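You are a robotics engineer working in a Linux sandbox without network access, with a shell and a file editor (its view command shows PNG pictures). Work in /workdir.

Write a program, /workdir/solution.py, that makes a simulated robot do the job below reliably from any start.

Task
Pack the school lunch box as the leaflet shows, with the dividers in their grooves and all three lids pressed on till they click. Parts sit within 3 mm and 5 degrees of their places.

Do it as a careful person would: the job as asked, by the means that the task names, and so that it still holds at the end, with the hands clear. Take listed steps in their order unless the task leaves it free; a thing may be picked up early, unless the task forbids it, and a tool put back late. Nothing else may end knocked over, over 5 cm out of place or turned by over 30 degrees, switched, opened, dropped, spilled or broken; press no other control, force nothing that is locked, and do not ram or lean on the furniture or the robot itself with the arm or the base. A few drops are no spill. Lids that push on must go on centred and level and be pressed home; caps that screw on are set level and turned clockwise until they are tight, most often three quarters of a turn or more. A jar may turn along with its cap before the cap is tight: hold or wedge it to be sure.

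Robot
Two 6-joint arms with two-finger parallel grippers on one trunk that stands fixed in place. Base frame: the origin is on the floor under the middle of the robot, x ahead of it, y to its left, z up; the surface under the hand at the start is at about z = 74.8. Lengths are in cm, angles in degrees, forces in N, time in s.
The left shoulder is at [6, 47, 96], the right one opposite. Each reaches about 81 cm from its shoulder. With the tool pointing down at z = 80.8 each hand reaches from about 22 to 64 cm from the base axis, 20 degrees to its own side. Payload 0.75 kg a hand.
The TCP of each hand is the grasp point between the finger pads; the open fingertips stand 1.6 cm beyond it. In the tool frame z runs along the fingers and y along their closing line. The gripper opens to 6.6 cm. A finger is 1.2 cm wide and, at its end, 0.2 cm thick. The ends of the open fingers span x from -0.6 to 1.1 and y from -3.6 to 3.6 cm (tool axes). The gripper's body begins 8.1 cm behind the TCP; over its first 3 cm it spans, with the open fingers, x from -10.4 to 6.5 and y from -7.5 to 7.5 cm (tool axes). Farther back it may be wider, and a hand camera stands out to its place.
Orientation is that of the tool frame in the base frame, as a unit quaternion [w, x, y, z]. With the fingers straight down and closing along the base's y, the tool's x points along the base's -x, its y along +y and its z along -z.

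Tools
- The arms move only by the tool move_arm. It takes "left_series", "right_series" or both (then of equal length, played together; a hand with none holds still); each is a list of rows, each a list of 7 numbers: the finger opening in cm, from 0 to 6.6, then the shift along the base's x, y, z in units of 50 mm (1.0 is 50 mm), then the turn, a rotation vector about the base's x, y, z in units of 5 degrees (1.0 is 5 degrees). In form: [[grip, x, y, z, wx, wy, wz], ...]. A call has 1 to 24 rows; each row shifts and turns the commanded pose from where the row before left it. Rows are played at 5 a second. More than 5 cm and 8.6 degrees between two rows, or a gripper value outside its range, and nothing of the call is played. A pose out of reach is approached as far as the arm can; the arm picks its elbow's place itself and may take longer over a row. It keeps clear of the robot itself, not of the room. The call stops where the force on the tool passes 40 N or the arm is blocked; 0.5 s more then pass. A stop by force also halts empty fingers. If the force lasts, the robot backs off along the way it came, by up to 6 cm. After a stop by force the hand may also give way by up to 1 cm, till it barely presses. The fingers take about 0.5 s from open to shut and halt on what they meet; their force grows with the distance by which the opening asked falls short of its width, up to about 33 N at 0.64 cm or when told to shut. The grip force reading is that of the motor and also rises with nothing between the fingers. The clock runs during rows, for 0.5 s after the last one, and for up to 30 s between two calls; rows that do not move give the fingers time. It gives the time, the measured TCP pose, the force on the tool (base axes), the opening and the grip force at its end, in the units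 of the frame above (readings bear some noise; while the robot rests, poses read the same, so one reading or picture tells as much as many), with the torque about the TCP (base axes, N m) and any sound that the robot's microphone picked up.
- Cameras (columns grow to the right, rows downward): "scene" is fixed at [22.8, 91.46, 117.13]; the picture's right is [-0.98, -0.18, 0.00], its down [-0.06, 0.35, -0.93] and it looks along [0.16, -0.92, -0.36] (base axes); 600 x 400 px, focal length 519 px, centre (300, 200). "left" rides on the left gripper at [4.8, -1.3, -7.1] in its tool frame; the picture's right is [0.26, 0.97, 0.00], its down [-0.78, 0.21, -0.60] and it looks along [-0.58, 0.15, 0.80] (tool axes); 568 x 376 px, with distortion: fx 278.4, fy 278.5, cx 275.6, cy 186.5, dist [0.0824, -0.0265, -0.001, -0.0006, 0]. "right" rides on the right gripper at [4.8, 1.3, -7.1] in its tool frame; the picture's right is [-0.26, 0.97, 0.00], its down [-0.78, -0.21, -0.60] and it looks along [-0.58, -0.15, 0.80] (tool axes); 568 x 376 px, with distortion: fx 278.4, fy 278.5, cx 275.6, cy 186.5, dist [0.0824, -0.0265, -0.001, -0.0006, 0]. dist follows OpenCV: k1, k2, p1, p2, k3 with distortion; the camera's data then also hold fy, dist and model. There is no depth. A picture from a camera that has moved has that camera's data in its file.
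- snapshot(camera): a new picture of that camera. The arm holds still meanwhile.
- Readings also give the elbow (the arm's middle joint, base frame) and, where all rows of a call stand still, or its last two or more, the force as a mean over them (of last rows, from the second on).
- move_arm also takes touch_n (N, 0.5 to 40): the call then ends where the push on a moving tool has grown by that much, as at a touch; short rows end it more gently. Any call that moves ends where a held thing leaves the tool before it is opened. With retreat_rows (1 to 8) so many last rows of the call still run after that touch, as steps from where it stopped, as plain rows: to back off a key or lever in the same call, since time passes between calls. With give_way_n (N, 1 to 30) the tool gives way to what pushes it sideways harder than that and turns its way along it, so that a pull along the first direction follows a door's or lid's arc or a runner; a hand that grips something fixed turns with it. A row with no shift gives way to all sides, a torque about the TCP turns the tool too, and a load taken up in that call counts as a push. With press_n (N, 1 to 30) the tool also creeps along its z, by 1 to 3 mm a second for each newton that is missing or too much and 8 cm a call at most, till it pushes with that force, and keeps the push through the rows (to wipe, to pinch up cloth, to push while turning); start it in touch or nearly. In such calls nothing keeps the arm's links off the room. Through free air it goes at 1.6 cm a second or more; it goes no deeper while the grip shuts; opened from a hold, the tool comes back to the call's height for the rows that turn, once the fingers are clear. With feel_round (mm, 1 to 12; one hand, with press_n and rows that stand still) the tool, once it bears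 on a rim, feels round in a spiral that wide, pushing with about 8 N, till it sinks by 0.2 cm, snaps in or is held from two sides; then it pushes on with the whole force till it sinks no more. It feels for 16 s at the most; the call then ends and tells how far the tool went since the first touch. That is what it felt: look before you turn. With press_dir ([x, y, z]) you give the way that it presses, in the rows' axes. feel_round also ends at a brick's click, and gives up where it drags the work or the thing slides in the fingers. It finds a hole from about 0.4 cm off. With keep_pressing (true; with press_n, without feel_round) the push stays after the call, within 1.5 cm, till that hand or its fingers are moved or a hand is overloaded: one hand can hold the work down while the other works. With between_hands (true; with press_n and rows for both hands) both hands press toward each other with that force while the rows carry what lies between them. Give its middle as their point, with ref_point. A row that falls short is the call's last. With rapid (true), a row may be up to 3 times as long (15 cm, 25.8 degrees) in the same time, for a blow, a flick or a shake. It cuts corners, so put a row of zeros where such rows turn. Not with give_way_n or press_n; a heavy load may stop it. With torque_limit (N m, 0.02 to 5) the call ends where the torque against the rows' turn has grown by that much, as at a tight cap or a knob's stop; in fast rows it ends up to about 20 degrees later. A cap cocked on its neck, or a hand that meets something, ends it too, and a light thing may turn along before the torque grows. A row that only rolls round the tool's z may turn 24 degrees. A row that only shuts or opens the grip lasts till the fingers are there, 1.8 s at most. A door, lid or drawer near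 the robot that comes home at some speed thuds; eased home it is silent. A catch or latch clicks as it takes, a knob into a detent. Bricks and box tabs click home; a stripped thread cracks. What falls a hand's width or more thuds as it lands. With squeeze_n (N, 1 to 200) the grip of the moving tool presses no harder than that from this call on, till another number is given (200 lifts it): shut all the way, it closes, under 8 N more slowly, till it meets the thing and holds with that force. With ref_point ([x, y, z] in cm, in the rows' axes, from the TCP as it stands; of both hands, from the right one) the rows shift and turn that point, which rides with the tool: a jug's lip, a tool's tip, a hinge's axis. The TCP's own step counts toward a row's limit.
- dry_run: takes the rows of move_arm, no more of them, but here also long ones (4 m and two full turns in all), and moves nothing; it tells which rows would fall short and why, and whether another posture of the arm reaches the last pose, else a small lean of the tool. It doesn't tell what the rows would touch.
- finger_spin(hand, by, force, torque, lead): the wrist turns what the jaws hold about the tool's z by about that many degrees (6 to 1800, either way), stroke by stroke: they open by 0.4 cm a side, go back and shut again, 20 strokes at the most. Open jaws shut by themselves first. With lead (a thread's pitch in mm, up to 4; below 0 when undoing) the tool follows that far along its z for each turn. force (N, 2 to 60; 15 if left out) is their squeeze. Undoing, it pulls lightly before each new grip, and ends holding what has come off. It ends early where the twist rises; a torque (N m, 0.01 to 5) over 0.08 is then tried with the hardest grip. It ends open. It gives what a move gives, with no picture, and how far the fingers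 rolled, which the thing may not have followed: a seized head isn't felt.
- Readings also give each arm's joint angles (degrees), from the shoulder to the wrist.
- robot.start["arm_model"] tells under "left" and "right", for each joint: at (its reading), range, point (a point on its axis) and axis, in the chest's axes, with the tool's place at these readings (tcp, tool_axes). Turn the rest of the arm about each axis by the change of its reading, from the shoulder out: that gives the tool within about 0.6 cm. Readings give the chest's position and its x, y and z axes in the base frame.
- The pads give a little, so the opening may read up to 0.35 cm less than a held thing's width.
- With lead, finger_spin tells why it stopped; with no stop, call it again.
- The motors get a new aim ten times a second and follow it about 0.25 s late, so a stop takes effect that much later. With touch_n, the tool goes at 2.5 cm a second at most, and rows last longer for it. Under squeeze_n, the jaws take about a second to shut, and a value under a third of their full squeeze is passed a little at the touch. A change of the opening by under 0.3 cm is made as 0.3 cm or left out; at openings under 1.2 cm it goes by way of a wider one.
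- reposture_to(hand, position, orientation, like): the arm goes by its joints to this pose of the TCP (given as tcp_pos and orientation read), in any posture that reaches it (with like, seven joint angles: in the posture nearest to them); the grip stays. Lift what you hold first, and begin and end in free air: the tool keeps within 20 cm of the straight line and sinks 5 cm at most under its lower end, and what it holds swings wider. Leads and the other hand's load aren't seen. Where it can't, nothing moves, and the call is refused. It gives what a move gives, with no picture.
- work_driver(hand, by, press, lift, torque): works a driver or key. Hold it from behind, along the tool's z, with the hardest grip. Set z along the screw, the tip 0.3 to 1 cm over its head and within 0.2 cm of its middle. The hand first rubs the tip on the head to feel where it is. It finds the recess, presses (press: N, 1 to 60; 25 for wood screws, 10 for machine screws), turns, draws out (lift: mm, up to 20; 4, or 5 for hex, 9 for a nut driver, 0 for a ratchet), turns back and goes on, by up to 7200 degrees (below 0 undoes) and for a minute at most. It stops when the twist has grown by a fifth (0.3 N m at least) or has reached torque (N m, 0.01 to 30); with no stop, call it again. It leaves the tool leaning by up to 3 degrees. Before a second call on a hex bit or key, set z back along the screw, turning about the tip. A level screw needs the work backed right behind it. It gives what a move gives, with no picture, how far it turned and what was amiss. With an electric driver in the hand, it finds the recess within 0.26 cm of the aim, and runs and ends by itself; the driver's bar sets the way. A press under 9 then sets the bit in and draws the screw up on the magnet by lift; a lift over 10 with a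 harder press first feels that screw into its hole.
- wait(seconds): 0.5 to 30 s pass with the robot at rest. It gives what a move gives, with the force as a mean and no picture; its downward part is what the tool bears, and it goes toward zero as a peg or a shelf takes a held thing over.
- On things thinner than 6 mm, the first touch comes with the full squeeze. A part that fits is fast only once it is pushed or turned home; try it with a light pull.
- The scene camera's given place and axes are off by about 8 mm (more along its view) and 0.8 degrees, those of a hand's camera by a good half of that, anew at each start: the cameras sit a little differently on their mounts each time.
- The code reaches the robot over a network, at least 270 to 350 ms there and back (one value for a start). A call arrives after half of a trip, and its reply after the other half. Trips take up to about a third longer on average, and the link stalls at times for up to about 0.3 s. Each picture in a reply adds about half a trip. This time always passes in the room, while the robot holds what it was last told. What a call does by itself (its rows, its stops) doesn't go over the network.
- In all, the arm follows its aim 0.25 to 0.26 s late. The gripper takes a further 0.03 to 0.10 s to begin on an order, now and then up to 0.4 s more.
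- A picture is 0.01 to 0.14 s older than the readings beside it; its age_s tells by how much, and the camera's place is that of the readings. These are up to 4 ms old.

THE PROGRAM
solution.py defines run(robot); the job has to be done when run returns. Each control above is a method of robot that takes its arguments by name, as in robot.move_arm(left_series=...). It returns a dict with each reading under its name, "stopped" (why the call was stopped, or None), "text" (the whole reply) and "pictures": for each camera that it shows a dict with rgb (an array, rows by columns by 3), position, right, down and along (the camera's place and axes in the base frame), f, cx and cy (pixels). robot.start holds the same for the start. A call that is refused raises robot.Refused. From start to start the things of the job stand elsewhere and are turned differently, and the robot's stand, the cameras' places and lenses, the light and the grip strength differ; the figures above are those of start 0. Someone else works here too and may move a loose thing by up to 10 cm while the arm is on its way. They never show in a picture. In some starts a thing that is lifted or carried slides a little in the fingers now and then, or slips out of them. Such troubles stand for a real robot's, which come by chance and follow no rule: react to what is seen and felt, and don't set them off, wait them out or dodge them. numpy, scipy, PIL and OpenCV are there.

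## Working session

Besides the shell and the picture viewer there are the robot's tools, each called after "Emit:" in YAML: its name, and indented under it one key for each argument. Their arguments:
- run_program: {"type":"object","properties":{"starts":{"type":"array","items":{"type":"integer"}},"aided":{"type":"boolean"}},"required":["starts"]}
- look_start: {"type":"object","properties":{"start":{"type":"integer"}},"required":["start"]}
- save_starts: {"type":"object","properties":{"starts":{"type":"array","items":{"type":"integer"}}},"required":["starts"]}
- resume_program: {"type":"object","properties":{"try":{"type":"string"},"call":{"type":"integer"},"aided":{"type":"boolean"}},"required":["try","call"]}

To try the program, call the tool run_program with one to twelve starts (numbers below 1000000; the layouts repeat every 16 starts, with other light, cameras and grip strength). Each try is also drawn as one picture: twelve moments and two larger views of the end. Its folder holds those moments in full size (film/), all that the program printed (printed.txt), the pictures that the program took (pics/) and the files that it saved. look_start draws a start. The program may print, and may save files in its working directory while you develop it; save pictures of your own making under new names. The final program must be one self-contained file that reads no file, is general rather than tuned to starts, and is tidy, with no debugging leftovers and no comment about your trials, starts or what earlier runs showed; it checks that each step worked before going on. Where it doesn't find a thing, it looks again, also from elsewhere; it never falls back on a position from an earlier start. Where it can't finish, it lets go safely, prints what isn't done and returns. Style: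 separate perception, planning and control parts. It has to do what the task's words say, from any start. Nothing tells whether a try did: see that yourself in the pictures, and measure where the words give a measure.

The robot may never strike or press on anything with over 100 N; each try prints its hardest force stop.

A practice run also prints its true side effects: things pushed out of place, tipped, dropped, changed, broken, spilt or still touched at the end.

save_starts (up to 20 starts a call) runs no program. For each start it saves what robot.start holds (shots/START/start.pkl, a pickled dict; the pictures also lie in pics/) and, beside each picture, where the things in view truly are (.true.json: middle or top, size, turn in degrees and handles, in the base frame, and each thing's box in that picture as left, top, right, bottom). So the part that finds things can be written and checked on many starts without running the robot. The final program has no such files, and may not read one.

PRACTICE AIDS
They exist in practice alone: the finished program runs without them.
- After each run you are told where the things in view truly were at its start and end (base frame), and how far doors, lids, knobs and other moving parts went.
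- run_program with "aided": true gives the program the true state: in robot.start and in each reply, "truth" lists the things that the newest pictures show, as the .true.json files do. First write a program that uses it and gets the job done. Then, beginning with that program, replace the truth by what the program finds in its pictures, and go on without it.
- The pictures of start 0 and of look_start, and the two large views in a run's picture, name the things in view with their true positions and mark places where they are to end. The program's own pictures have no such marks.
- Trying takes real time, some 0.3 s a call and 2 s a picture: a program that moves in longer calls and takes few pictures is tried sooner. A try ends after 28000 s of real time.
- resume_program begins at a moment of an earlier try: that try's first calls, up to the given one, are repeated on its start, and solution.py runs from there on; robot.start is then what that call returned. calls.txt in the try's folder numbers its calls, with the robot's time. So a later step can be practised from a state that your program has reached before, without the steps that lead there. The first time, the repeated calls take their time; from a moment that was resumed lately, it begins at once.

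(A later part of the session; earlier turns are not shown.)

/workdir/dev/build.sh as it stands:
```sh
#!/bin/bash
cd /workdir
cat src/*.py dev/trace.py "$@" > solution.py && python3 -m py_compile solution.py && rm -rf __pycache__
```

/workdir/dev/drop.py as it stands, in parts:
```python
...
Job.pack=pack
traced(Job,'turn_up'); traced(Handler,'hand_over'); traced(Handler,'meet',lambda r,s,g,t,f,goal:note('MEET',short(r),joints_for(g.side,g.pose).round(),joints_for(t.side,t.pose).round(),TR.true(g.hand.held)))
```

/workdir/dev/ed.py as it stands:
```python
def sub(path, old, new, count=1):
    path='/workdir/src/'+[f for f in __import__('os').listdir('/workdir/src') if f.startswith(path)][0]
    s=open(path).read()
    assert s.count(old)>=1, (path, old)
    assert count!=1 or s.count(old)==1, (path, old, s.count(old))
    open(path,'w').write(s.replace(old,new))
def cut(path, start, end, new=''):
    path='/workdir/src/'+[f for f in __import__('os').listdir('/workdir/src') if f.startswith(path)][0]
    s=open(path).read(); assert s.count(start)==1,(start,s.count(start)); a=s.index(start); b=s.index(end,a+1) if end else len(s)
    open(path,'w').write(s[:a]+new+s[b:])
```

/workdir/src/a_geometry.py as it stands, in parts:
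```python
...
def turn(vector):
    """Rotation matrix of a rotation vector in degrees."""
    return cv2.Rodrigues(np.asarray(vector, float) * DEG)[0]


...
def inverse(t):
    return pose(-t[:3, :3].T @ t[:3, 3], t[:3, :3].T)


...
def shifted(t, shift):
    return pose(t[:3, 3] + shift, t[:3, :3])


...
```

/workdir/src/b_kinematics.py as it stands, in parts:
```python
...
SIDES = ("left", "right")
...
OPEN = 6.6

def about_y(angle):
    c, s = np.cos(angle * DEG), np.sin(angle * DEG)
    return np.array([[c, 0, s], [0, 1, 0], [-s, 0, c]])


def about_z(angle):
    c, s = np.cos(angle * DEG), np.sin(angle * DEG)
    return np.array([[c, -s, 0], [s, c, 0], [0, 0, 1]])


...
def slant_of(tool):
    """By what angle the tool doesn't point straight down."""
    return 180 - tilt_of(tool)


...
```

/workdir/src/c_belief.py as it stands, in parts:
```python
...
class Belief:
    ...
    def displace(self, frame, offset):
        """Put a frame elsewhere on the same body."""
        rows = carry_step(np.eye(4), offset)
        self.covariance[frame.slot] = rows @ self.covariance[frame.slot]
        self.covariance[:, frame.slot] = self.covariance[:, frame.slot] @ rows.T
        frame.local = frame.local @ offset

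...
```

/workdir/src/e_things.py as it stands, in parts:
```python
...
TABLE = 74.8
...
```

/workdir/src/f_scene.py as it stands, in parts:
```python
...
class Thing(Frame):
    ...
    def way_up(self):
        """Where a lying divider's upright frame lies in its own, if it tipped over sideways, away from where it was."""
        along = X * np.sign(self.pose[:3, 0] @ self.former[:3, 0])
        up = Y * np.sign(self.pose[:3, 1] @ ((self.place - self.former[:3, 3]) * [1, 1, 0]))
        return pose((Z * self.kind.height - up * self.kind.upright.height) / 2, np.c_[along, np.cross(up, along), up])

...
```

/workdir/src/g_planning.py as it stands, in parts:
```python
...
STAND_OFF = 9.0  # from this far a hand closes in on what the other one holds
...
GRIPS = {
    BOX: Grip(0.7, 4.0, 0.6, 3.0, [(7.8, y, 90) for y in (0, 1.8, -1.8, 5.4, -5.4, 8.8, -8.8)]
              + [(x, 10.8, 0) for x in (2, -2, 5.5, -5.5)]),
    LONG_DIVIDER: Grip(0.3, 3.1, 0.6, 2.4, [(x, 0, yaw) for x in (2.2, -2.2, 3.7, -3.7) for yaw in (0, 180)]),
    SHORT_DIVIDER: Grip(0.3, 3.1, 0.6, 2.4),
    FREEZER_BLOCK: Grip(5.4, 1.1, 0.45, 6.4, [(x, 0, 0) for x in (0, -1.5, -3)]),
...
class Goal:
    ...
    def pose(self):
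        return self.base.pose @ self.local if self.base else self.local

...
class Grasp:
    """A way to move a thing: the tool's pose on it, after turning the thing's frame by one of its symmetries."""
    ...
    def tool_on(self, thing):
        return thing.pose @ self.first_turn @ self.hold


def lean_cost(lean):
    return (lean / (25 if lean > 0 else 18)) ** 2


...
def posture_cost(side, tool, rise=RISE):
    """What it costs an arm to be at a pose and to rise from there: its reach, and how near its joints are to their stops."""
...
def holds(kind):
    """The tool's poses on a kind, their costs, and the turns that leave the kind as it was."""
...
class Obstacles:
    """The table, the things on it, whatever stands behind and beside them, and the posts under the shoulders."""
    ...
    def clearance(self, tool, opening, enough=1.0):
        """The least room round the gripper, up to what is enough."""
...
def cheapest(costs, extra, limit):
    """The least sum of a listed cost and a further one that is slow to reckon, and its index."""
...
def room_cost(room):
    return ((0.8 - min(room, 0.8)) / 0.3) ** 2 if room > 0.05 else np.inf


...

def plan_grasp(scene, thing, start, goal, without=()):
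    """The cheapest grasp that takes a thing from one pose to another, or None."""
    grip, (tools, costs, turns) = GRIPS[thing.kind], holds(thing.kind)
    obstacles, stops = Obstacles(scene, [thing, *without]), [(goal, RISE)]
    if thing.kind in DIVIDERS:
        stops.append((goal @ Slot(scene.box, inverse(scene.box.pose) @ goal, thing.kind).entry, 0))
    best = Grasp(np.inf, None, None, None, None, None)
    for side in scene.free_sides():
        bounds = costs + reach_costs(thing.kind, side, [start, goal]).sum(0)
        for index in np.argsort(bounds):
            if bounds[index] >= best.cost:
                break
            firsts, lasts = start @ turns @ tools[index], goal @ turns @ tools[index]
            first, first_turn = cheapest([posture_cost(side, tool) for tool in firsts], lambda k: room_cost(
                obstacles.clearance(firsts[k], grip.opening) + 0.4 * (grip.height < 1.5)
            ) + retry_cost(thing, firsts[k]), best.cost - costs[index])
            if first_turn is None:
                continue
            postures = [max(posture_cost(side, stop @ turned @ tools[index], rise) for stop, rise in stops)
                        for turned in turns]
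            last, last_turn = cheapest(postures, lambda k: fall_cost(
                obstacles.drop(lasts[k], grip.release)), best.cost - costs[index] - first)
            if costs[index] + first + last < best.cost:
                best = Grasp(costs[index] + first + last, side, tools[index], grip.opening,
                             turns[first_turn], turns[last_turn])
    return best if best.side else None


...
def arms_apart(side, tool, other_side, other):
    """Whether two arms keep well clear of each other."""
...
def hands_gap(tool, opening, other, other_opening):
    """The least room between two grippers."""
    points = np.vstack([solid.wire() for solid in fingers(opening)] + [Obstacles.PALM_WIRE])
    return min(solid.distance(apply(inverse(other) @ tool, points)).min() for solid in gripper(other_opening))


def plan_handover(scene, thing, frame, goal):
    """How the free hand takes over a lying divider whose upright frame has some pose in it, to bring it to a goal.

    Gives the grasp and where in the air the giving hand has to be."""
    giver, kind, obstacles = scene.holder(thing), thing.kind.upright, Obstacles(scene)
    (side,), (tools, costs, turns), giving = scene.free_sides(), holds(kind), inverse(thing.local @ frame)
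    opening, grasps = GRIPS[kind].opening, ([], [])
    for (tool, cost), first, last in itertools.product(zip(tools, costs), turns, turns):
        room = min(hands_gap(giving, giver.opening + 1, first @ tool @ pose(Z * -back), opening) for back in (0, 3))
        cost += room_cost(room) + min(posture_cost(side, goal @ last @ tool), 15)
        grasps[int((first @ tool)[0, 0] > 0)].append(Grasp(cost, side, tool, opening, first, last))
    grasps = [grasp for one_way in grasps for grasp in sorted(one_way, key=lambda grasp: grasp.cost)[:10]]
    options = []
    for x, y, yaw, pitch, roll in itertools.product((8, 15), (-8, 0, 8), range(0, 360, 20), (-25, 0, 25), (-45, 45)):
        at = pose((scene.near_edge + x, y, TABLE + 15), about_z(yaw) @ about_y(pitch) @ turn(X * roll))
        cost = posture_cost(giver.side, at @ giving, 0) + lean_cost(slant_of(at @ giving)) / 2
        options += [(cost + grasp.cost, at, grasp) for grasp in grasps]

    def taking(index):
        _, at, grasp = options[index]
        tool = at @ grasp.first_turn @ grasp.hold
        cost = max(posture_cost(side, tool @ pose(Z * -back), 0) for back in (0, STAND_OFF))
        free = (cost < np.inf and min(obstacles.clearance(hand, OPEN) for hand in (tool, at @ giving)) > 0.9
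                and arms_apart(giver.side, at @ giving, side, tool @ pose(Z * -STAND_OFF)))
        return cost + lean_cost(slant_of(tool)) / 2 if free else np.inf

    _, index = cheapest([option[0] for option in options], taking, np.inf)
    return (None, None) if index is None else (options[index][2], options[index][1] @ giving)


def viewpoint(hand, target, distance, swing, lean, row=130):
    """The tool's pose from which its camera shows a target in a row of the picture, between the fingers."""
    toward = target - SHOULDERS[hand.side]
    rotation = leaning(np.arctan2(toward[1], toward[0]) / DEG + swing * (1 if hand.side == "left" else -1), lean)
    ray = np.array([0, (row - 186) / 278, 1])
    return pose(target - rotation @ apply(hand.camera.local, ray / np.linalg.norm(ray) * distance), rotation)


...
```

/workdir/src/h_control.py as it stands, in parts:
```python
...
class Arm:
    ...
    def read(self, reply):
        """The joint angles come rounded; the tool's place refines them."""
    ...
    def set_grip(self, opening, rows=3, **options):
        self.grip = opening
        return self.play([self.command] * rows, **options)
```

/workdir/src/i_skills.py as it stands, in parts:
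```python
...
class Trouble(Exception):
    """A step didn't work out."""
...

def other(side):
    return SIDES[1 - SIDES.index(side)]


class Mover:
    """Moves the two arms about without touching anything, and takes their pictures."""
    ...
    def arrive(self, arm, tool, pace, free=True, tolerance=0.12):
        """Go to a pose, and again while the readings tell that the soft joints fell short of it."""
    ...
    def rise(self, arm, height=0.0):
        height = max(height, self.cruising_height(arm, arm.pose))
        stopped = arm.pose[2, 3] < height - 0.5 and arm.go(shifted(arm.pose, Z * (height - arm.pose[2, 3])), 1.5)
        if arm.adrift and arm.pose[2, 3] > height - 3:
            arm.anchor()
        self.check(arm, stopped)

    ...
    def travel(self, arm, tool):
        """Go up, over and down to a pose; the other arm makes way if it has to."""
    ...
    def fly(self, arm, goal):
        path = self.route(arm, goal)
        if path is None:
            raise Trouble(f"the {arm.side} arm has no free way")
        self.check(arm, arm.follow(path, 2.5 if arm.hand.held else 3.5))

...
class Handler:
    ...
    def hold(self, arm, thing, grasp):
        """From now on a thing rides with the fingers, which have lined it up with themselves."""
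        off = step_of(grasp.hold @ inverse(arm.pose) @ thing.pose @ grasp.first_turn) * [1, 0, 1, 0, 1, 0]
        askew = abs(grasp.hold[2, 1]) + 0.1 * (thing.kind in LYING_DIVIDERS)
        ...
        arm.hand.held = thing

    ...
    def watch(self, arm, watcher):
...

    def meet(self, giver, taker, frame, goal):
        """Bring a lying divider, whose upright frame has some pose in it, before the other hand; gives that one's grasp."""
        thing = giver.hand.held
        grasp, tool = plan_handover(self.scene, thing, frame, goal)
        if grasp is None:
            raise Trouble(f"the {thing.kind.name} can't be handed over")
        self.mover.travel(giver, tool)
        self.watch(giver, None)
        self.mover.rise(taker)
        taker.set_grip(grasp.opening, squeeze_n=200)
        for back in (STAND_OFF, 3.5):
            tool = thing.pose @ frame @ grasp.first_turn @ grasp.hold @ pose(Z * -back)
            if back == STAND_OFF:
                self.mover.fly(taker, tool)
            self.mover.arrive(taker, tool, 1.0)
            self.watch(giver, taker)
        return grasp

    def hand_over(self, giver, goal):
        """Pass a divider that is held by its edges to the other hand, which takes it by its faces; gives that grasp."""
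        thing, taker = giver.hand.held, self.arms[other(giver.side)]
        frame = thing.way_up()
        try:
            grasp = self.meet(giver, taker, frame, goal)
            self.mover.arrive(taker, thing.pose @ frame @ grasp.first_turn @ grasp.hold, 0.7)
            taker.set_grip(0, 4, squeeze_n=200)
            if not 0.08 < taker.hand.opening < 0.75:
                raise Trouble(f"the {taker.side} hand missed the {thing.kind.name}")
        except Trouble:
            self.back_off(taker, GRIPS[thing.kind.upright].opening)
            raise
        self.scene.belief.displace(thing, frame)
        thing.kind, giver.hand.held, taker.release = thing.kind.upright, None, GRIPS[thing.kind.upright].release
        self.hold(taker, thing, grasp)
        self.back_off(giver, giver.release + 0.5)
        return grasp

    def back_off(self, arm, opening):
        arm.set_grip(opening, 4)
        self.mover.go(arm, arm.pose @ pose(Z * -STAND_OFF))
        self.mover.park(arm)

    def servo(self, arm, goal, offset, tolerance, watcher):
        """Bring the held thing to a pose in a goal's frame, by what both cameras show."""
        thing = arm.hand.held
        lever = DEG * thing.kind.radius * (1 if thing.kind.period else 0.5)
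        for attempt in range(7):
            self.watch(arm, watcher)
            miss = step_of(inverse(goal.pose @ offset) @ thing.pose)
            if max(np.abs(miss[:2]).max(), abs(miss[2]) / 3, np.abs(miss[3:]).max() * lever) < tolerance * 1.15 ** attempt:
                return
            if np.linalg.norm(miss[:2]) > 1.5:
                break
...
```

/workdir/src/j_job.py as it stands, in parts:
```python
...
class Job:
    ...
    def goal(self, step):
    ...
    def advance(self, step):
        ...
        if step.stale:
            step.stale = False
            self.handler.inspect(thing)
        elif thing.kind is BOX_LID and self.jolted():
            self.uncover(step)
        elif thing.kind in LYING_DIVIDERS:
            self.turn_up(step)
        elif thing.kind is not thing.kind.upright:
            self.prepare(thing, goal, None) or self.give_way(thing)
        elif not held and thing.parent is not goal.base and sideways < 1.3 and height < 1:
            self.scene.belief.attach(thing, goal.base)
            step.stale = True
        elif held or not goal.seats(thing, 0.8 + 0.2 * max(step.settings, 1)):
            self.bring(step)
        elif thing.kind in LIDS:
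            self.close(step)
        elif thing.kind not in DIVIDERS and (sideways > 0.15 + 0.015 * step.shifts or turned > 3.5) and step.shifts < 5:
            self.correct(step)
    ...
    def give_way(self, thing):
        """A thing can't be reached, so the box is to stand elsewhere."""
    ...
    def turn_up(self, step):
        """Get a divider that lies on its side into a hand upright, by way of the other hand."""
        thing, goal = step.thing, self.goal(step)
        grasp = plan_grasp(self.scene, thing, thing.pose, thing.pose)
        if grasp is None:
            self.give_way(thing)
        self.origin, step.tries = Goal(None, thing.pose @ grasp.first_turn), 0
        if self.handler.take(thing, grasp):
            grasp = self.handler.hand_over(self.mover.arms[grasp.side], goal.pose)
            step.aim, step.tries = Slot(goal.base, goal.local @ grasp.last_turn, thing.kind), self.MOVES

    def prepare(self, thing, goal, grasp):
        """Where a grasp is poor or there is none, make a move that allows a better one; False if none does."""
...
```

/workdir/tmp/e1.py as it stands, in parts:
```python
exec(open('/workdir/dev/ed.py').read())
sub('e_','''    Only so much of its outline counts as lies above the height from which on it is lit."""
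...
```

```bash
cd /workdir; cat > /tmp/e2.py <<'EOF'
exec(open('/workdir/dev/ed.py').read())
cut('g_','def plan_handover(','def viewpoint(','''def plan_handover(scene, kind, giver, giving, goal):
    """How a divider on which one hand has some pose is best taken over by the other, to be brought to a goal.

    Gives the cost, the taking hand's grasp and where in the air the giving hand has to be."""
    side, obstacles, (tools, costs, turns) = other(giver), Obstacles(scene), holds(kind)
    opening, grasps, options = GRIPS[kind].opening, ([], []), []
    for (tool, cost), first, last in itertools.product(zip(tools, costs), turns, turns):
        cost += room_cost(min(hands_gap(giving, kind.height + 1, first @ tool @ pose(Z * -back), opening) for back in (0, 3)))
        cost += min(posture_cost(side, shifted(goal, Y * shift) @ last @ tool) + abs(shift) for shift in (0, 7, -7, 14, -14))
        grasps[int((first @ tool)[0, 0] > 0)].append(Grasp(cost, side, tool, opening, first, last))
    grasps = [grasp for one_way in grasps for grasp in sorted(one_way, key=lambda grasp: grasp.cost)[:10]]
    for x, y, yaw, pitch, roll in itertools.product((8, 15), (-8, 0, 8), range(0, 360, 20), (-25, 0, 25), (-45, 45)):
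        at = pose((scene.near_edge + x, y, TABLE + 15), about_z(yaw) @ about_y(pitch) @ turn(X * roll))
        cost = posture_cost(giver, at @ giving, 0) + lean_cost(slant_of(at @ giving)) / 2
        options += [(cost + grasp.cost, at, grasp) for grasp in grasps]

    def taking(index):
        _, at, grasp = options[index]
        tool = at @ grasp.first_turn @ grasp.hold
        cost = max(posture_cost(side, tool @ pose(Z * -back), 0) for back in (0, STAND_OFF))
        free = (cost < np.inf and min(obstacles.clearance(hand, OPEN) for hand in (tool, at @ giving)) > 0.9
                and arms_apart(giver, at @ giving, side, tool @ pose(Z * -STAND_OFF)))
        return cost + lean_cost(slant_of(tool)) / 2 if free else np.inf

    cost, index = cheapest([option[0] for option in options], taking, np.inf)
    return (cost, None, None) if index is None else (cost, options[index][2], options[index][1] @ giving)


def plan_turning(scene, thing, goal):
    """The grasp at one of its ends by which a lying divider is best picked up for the other hand, or None."""
    to_upright = inverse(thing.pose @ thing.way_up())
    grasps = [plan_grasp(scene, thing, thing.pose, thing.pose, only_turn=end) for end in range(2)]
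    _, index = cheapest([grasp.cost if grasp else np.inf for grasp in grasps], lambda k: plan_handover(
        scene, thing.kind.upright, grasps[k].side, to_upright @ grasps[k].tool_on(thing), goal)[0], np.inf)
    return None if index is None else grasps[index]


''')
sub('g_','''def plan_grasp(scene, thing, start, goal, without=()):
    """The cheapest grasp that takes a thing from one pose to another, or None."""
    grip, (tools, costs, turns) = GRIPS[thing.kind], holds(thing.kind)
''','''def plan_grasp(scene, thing, start, goal, without=(), only_turn=None):
    """The cheapest grasp that takes a thing from one pose to another, or None."""
    grip, (tools, costs, turns) = GRIPS[thing.kind], holds(thing.kind)
    turns = turns if only_turn is None else turns[[only_turn]]
''')
sub('i_','''def other(side):
    return SIDES[1 - SIDES.index(side)]


''','')
sub('b_','''def about_y(angle):''','''def other(side):
    return SIDES[1 - SIDES.index(side)]


def about_y(angle):''')
cut('i_','    def meet(','    def back_off(','''    def hand_over(self, giver, goal):
        """Pass a divider that is held by its edges to the other hand, which takes it by its faces; gives that grasp."""
        thing, taker = giver.hand.held, self.arms[other(giver.side)]
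        frame, kind = thing.way_up(), thing.kind.upright
        _, grasp, tool = plan_handover(self.scene, kind, giver.side, inverse(thing.local @ frame), goal)
        if grasp is None:
            raise Trouble(f"the {kind.name} can't be handed over")
        self.mover.travel(giver, tool)
        self.watch(giver, None)
        self.meet(giver, taker, frame @ grasp.first_turn @ grasp.hold, grasp.opening)
        self.scene.belief.displace(thing, frame)
        thing.kind, giver.hand.held, taker.release = kind, None, GRIPS[kind].release
        self.hold(taker, thing, grasp)
        self.back_off(giver, giver.release + 0.5)
        return grasp

    def meet(self, giver, taker, hold, opening):
        """Bring a hand to a pose on the thin thing that the other one holds, looking twice on the way, and shut it."""
        thing = giver.hand.held
        self.mover.rise(taker)
        taker.set_grip(opening, squeeze_n=200)
        self.mover.fly(taker, thing.pose @ hold @ pose(Z * -STAND_OFF))
        try:
            for back in (3.5, 0):
                self.watch(giver, taker)
                self.mover.arrive(taker, thing.pose @ hold @ pose(Z * -back), 0.8)
            taker.set_grip(0, 4)
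            if not 0.08 < taker.hand.opening < 0.75:
                raise Trouble(f"the {taker.side} hand missed the {thing.kind.name}")
        except Trouble:
            self.back_off(taker, opening)
            raise

''')
sub('j_','''        grasp = plan_grasp(self.scene, thing, thing.pose, thing.pose)
        if grasp is None:
            self.give_way(thing)
        self.origin, step.tries''','''        grasp = plan_turning(self.scene, thing, goal.pose)
        if grasp is None:
            self.give_way(thing)
        self.origin, step.tries''')
sub('j_','''            self.prepare(thing, goal, None) or self.give_way(thing)
''','''            if not self.prepare(thing, goal, None):
                self.give_way(thing)
''')
EOF
python3 /tmp/e2.py; grep -n "\bother\b" src/*.py | grep -v '"""' | cut -c1-170; sed -n 1,140p src/f_scene.py
```

```text
src/b_kinematics.py:14:def other(side):
src/d_pictures.py:164:    return np.stack([((other - pixels) * normals).sum(1) * 1e3 for other in moved], 1)
src/f_scene.py:394:        for other in self.known():
src/f_scene.py:395:            if kind is BOX and other.parent or kind is BOX_LID and (other.parent or other is self.box):
src/f_scene.py:397:            points = apply(inverse(other.pose) @ at, kind.wire * 0.8 + Z * 0.1 * kind.height)
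src/f_scene.py:398:            middles = np.linalg.norm(apply(at, Z * kind.height / 2) - other.middle)
src/f_scene.py:399:            if middles < 1.5 or any((solid.distance(points) < 0).any() for solid in other.kind.body):
src/g_planning.py:10:STAND_OFF = 9.0  # from this far a hand closes in on what the other one holds
src/g_planning.py:479:    others = [footprint(other.kind, other.pose) for other in scene.known() if other not in [thing, *without]]
src/g_planning.py:519:def arms_apart(side, tool, other_side, other):
src/g_planning.py:521:    bones = np.linalg.norm(skeleton(side, tool)[:, None] - skeleton(other_side, other), axis=-1).min()
src/g_planning.py:527:               for a, b in ((tool, other), (other, tool)) for solid in solids)
src/g_planning.py:530:def hands_gap(tool, opening, other, other_opening):
src/g_planning.py:533:    return min(solid.distance(apply(inverse(other) @ tool, points)).min() for solid in gripper(other_opening))
src/g_planning.py:540:    side, obstacles, (tools, costs, turns) = other(giver), Obstacles(scene), holds(kind)
src/g_planning.py:641:        if cost < best[0] and all(arms_apart(hand.side, tool, worker.side, other) for other in busy):
src/i_skills.py:78:        idle = self.arms[other(arm.side)]
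src/i_skills.py:86:        idle = self.arms[other(arm.side)]
src/i_skills.py:145:        for side in (first, other(first)):
src/i_skills.py:244:        idle = self.arms[other(arm.side)]
src/i_skills.py:319:        thing, taker = giver.hand.held, self.arms[other(giver.side)]


# =============================================================================
# Perception: finding things and keeping track of them
# =============================================================================
class Thing(Frame):
    """One of the things; sightings counts the pictures that showed it where it is believed to be.

    It is doubtful if it has gone from its place, until several pictures have been searched for it.
    From then on it may have toppled, and its former pose is kept."""

    def __init__(self, belief, kind):
        super().__init__(belief, None, np.eye(4), np.zeros(6))
        self.kind, self.sightings, self.doubtful = kind, 0, False
        self.former, self.grips_tried = None, []

    def lose(self):
        self.sightings, self.doubtful = 0, True
        if self.kind is self.kind.upright:
            self.former = self.pose

    def kinds(self):
        """The ways in which it may turn up."""
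        return [self.kind.upright] + self.kind.upright.toppled * (self.former is not None)

    def way_up(self):
        """Where a lying divider's upright frame lies in its own, if it tipped over sideways, away from where it was."""
        along = X * np.sign(self.pose[:3, 0] @ self.former[:3, 0])
        up = Y * np.sign(self.pose[:3, 1] @ ((self.place - self.former[:3, 3]) * [1, 1, 0]))
        return pose((Z * self.kind.height - up * self.kind.upright.height) / 2, np.c_[along, np.cross(up, along), up])

    @property
    def place(self):
        return self.pose[:3, 3]

    @property
    def middle(self):
        return apply(self.pose, Z * self.kind.height / 2)


class View:
    """A picture, and the frame of the camera that took it."""

    def __init__(self, scene, picture, camera):
        self.scene, self.picture, self.camera = scene, picture, camera
        self.grippers = [(inverse(hand.tool.pose) @ camera.pose, fingers(hand.opening) + PALM * (hand.camera is not camera))
                         for hand in scene.hands.values()]

    def frozen(self):
        """The same view, to be kept while the camera moves on."""
        view = copy.copy(self)
        view.camera = Frame(Belief(), None, self.camera.pose, np.zeros(6))
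        view.camera.belief.covariance = self.scene.belief.spread(self.camera, self.scene.box)
        return view

    def blur(self, at):
        """How unsure the camera's own pose makes a pose in the room."""
        rows = self.camera.sensitivity(at)
        return rows @ self.camera.belief.covariance @ rows.T + np.diag([0.1, 0.1, 0.1, 0.3, 0.3, 0.3]) ** 2

    def warmth(self):
        """By what factor the picture has too little blue, judged by the box."""
        pixels = self.picture.pixels(apply(inverse(self.camera.pose) @ self.scene.box.pose, 0.8 * BOX.wire))
        teal = sample(self.picture.mask(TEAL), pixels) * self.picture.inside(pixels)
        _, green, blue = teal @ sample(self.picture.rgb, pixels) + 1
        return np.clip(BLUE_TO_GREEN * green / blue, 0.85, 1.25)

    def screens(self, without=None):
        """The grippers and things that may hide something."""
        skipped = [without, *self.scene.fittings] if without is self.scene.box else [without]
        return self.grippers + [(inverse(thing.pose) @ self.camera.pose, thing.kind.body)
                                for thing in self.scene.known() if thing not in skipped]

    def outlines(self, kind, screens):
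        """The function that gives a kind's visible outlines for a pose in the camera's frame."""
        looks = [(*look, kind.lowest) for look in kind.looks]
        if kind is BOX:
            looks += [(*look, BOX.height - 0.3) for look in self.scene.fittings.values()]

        def parts(seen):
            found = []
            for colour, solids, lowest in looks:
                points, tangents = silhouette(self.picture, solids, seen)
                high = points[:, 2] > lowest
                found.append((colour, *in_view(self.picture, points[high], tangents[high], solids, seen, screens)))
            return [part for part in found if len(part[1])]
        return parts

    def fit(self, kind, guess, spread, screens):
        """Fit a kind near a pose in the room, and note how much of its outline was in view."""
        fit = Fit(self.picture, self.outlines(kind, screens), inverse(self.camera.pose) @ guess, spread)
        whole = sum(len(silhouette(self.picture, solids, fit.pose)[0]) for _, solids in kind.looks[-1:])
        fit.visible = fit.expected / max(whole / len(kind.looks[-1][1]) ** 0.8, 1)
        return fit

    def support(self, kind, yaw, places, bare):
        """How well the picture bears out a kind's outline, at each of some places close together."""
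        picture, to_camera = self.picture, inverse(self.camera.pose)
        seen = to_camera @ flat_pose(*places.mean(0), yaw)
        shifts = (places - places.mean(0)) @ to_camera[:3, :3].T
        score = np.zeros(len(places))
        for colour, solids in kind.looks:
            spacing = solids[0].radius * picture.focal[0] / max(seen[2, 3], 5) / 8
            points, tangents = silhouette(picture, solids, seen, spacing)
            points, _, normals = in_view(picture, points, tangents, solids, seen, [], margin=-150)
            if len(points) < 8:
                continue
            pixels = picture.pixels(apply(seen, points) + shifts[:, None])
            clear = picture.inside(pixels) * sample(bare, pixels)
            for reach in (2.5, max(grid_step(kind) * picture.focal[0] / seen[2, 3], 4)):
                inner, outer = pixels - reach * normals, pixels + reach * normals
                step = np.linalg.norm(sample(picture.tones, inner) - sample(picture.tones, outer), axis=-1)
                like = sample(picture.mask(colour), inner) * (1 - 0.65 * sample(picture.mask(colour), outer))
                score += (clear * like * step / (step + 0.094)).mean(1) / 2 / len(kind.looks)
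        return score

    def guesses(self, kind, around, radius, yaws):
        """The few flat poses within a radius at which a kind most likely stands."""
        picture, scene, step = self.picture, self.scene, grid_step(kind)
        offsets = np.array(list(itertools.product(np.arange(-radius, radius, step), repeat=2)))
        spots = around[:2] + offsets[np.linalg.norm(offsets, axis=1) < radius]
        places = np.c_[spots, scene.ground(kind, spots)]
        colour, solids = kind.looks[0]
        ahead = apply(inverse(self.camera.pose), places + Z * solids[0].middle[2])
        pixels = picture.pixels(ahead)
        likely = picture.inside(pixels) & (ahead[:, 2] > 3) & scene.on_table(places)
        likely &= sample(cv2.blur(picture.mask(colour), (15, 15)), pixels[None])[0] > 0.1
        places = places[likely]
        grid = np.stack(np.meshgrid(*[np.arange(0, size, 4) for size in picture.size]), -1)
        bare = ~hidden(picture.rays(grid), np.inf, self.grippers)
        bare = cv2.resize(as_bytes(bare), tuple(picture.size.tolist()))
        cells = np.unique(places[:, :2] // (10 * step), axis=0, return_inverse=True)[1].ravel()
        scored = [np.zeros((0, 5))]
        for cell, yaw in itertools.product(np.unique(cells), yaws):
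            group = places[cells == cell]
            scored.append(np.c_[group, np.full(len(group), yaw), self.support(kind, yaw, group, bare)])
        scored, best = np.vstack(scored), []
        while len(scored) and len(best) < 5 and scored[:, 4].max() > 0.12:
            best.append(scored[np.argmax(scored[:, 4])])
            apart = np.linalg.norm(scored[:, :2] - best[-1][:2], axis=1) > 3.5 * step
```

```bash
cd /workdir; sed -i "s/lambda r,s,g,t,f,goal:note('MEET',short(r),/lambda r,s,g,t,f,goal:note('MEET',t.hand.opening,/" dev/drop.py; cat dev/trace.py; bash dev/build.sh dev/drop.py; cp -r src backup/src_j
```

```text
# ---------------------------------------------------------------- development tracing
import pickle, time, traceback, resource
np.set_printoptions(precision=2, suppress=True, linewidth=200)
class Trace:
    NAMES={'lunch box':'teal lunch box','sandwich':'sandwich quarter','purple pot':'purple snack pot','yellow pot':'yellow snack pot','muffin':'chocolate muffin','box lid':'lunch box lid','closed purple pot':'purple snack pot','closed yellow pot':'yellow snack pot'}
    def __init__(s): s.f=open('notes.txt','w'); s.truth={}; s.log=[]; s.t=0; s.calls=0; s.depth=0; s.t0=time.time(); s.npic=0; s.scene=None
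    def note(s,*a): print(f'{s.calls:4d} {s.t:5.0f}'+' '*s.depth,*a,file=s.f); s.f.flush()
    def take(s,r):
        names={t['name'] for t in r.get('truth',[])}
        for n in names: s.truth[n]=[t for t in r['truth'] if t['name']==n]
    def true(s,thing):
        ts=s.truth.get(s.NAMES.get(thing.kind.name,thing.kind.name))
        return min(ts,key=lambda t:np.linalg.norm(np.array(t['centre'])-thing.middle)) if ts else None
    def rel(s,thing):
        t=s.true(thing); b=s.true(s.scene.box)
        if not t or not b: return ''
        B=flat_pose(*b['centre'][:2],74.8,b['yaw']+90)
        if thing is s.scene.box: return f"true {t['centre'][:2]} {t['yaw']+90:.0f} est {thing.place[:2]} {yaw_of(thing.pose):.1f}"
        L=inverse(s.scene.box.pose)@thing.pose
        return f"true {apply(inverse(B),t['centre'])} foot {t['foot_top_z'][0]-74.8:.1f} y{t['yaw']:.0f} t{t['tilt']} est {apply(inverse(s.scene.box.pose),thing.middle)} y{yaw_of(L):.1f} t{tilt_of(L):.1f}"
TR=Trace(); note=TR.note
class Spy:
    def __init__(s,robot): s.r=robot; s.start=robot.start; s.Refused=robot.Refused; TR.take(robot.start)
    def __getattr__(s,name):
        def call(**kw):
            r=getattr(s.r,name)(**kw); TR.calls+=name!='snapshot'; TR.t=r.get('t',TR.t); TR.take(r)
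            if name=='snapshot': TR.npic+=1
            else:
                x=[l for l in r['text'].split('\n') if not l.startswith(('t:','left_','right_','chest','stops so','left joints allow','right joints allow')) and l.strip()]
                if x: note('REPLY',' | '.join(x)[:330])
            return r
        return call
def short(v):
    if isinstance(v,Thing): return v.kind.name
    if isinstance(v,(Arm,Hand)): return v.side
    if isinstance(v,Grasp): y,l=yaw_and_lean(v.hold); return f'<{v.side} c{v.cost:.1f} at{v.hold[:2,3]} y{y:.0f} l{-l[1]:.0f} t{yaw_of(v.first_turn):.0f},{yaw_of(v.last_turn):.0f}>'
    if isinstance(v,Goal): return f'goal{v.local[:3,3]}'
    if isinstance(v,np.ndarray) and v.shape==(4,4): return f'P{v[:3,3]}'
    if isinstance(v,(list,tuple)): return '['+','.join(short(x) for x in v[:6])+']'
    if isinstance(v,(Scene,View)): return ''
    return str(v)[:60]
def traced(owner,name,after=None,head=True):
    f=owner[name] if isinstance(owner,dict) else getattr(owner,name); skip=0 if isinstance(owner,dict) else 1
    def g(*a,**k):
        if head: note(name,*[short(x) for x in a[skip:]]); TR.depth+=1
        try: r=f(*a,**k)
        except Exception as e:
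            if head: TR.depth-=1; note('!!',name,repr(e)[:200])
            raise
        if head: TR.depth-=1
        if after: after(r,*a,**k)
        return r
    if isinstance(owner,dict): owner[name]=g
    else: setattr(owner,name,g)
def _view(r,s,arm):
    _fits.clear()
    sc=s.scene; TR.scene=sc; d=r.picture.data
    TR.log.append(dict(side=arm.side,call=TR.calls,c={**d,'rgb':None},warmth=arm.hand.warmth,cam=arm.hand.camera.pose,
        tools={k:(h.tool.pose,h.opening) for k,h in sc.hands.items()},things=[(t.kind.name,t.pose,t.sightings) for t in sc.things],truth=dict(TR.truth),mats=[m.pose for m in sc.mats]))
    with open('log.pkls','ab') as f: pickle.dump(TR.log[-1],f)
    TR.log[-1]=dict(side=arm.side)
traced(Mover,'view',_view,False)
_fits=[]
def _fit(r,*a,**k): _fits.append(r)
traced(View,'fit',_fit,False)
def _track(r,s,view,thing):
    f=_fits[-1] if len(_fits)==1 else max(_fits[-3:],key=lambda f:f.matched); n=len(_fits); _fits.clear()
    if r is False or (r is None and f.expected>=(20 if f.visible>.2 else 55)) or (r and s.holder(thing)):
        note(f'  #{len(TR.log)-1}',TR.log[-1]['side'][0],thing.kind.name,r,f'{f.matched}/{f.expected} v{f.visible:.2f}',TR.rel(thing) if r else '')
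traced(Scene,'track',_track,False)
def _adopt(r,s,view,thing,c): _fits.clear(); note(f'  #{len(TR.log)-1} adopt',thing.kind.name,f'm{max(x[0] for x in c):.2f}',thing.place,f'y{yaw_of(thing.pose):.0f} t{tilt_of(thing.pose):.0f}',(TR.true(thing) or {}).get('centre',''))
traced(Scene,'adopt',_adopt,False)
traced(Scene,'locate_fingers',lambda r,s,h,p:note('fingers',r,step_of(inverse(camera_mount(h.side))@h.camera.local)),False)
traced(TableMap,'mat',lambda r,*a:note('mat',r[0][:2,3],'%.0f %.2f'%(yaw_of(r[0]),r[1])),False)
traced(Scene,'settle_mats',lambda r,s,m:note('mats',r,'edges %.1f %.1f'%(s.near_edge,s.far_edge),[t['centre'] for n in ('white draining board','grey snack board') for t in TR.truth.get(n,[])]),False)
def _go(r,s,target,*a,**k):
    e=(s.pose-target)[:3,3]
    if np.abs(e).max()>.3: note('  go',s.side,'err',e,s.reply[s.side+'_ft_force'])
traced(Arm,'go',_go,False)
traced(Arm,'set_grip',lambda r,s,w,*a,**k:note('  grip',s.side,w,'->',s.hand.opening,s.reply[s.side+'_finger_force']) if w==0 else None,False)
traced(Arm,'push',lambda r,s,f:note('  push',f,s.pose[:3,3]),False)
traced(Arm,'anchor')
for n in ('take','set_down','slot_in','drag','shift','slide','press'): traced(Handler,n)
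traced(Handler,'servo',lambda r,s,arm,goal,off,*a:note('  servo',step_of(inverse(goal.pose@off)@arm.hand.held.pose)),False)
traced(Handler,'cover'); traced(Job,'uncover'); traced(Job,'review')
_ends=Goal.ends
def ends(s,d):
    r=_ends(s,d)
    if TR.scene.holder(d): note('  ends',r.ravel(),TR.rel(d))
    return r
Goal.ends=ends
_let_go=Handler.let_go
def let_go(s,arm,goal,fall):
    t=arm.hand.held
    if goal.base: s.mover.view(arm) if DEVLOOK else 0; note('LETGO',t.kind.name,'fall %.2f'%fall,TR.rel(t))
    _let_go(s,arm,goal,fall)
Handler.let_go=let_go; DEVLOOK=True
traced(Handler,'inspect',lambda r,s,t:note('INSPECT',t.kind.name,TR.rel(t)),False)
traced(Surveyor,'calibrate',lambda r,s,arm:note('offsets',arm.hand.flange.offsets,'w%.2f'%arm.hand.warmth,TR.rel(s.scene.box)))
def _census(ts):
    out=[]; b=TR.true(TR.scene.box)
    for t in ts:
        x=TR.true(t) if t.sightings else None
        if not x or not b: out.append((t.kind.name,t.sightings)); continue
        e=t.middle-x['centre']-np.r_[TR.scene.box.place[:2]-b['centre'][:2],0]
        if t.sightings<3 or np.linalg.norm(e[:2])>1.1 or abs(e[2])>.4 or abs(tilt_of(t.pose)-x['tilt'])>5: out.append((t.kind.name,t.sightings,str(e),round(tilt_of(t.pose)),x['tilt']))
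    note('found',len(TR.log),out)
traced(Surveyor,'look_for',lambda r,s,ts,*a,**k:_census(ts))
traced(Surveyor,'begin',lambda r,s:_census(s.scene.parts),False)
traced(Job,'pack',lambda r,s,st:note('DONE',st.thing.kind.name,TR.rel(st.thing)),False)
for n in ('move_to','put_back'): traced(Job,n)
_print=print
def print(*a,**k):
    if 'file' not in k: note('PRINT',*a)
    if 'file' in k or not str(a[0]).startswith('Going on'): _print(*a,**k)
_run=run
def run(robot):
    try: _run(Spy(robot))
    except Exception: note(traceback.format_exc()); _print('CRASH',traceback.format_exc()[-600:])
    finally:
        note('END real',round(time.time()-TR.t0),'cpu',round(time.process_time()),'pictures',TR.npic,'MB',resource.getrusage(resource.RUSAGE_SELF).ru_maxrss//1024); pickle.dump(TR.moves,open('moves.pkl','wb'))
TR.moves=[]
_follow=Arm.follow
def follow(s,path,pace=3.5,free=True,**k):
    rec=dict(side=s.side,call=TR.calls,start=s.hand.flange.readings.copy(),target=s.hand.readings_for(path[-1]),terms=s.joints.terms.copy(),free=free,pace=pace,held=s.hand.held and s.hand.held.kind.name)
    play=s.play
    def p(commands,**o): rec['commands']=np.array([joints_for(s.side,c) for c in commands]); return play(commands,**o)
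    s.play=p
    try: r=_follow(s,path,pace,free,**k)
    finally: del s.play
    rec.update(end=s.hand.flange.readings.copy(),stopped=r,force=s.reply[s.side+'_ft_force']); TR.moves.append(rec); return r
Arm.follow=follow
```

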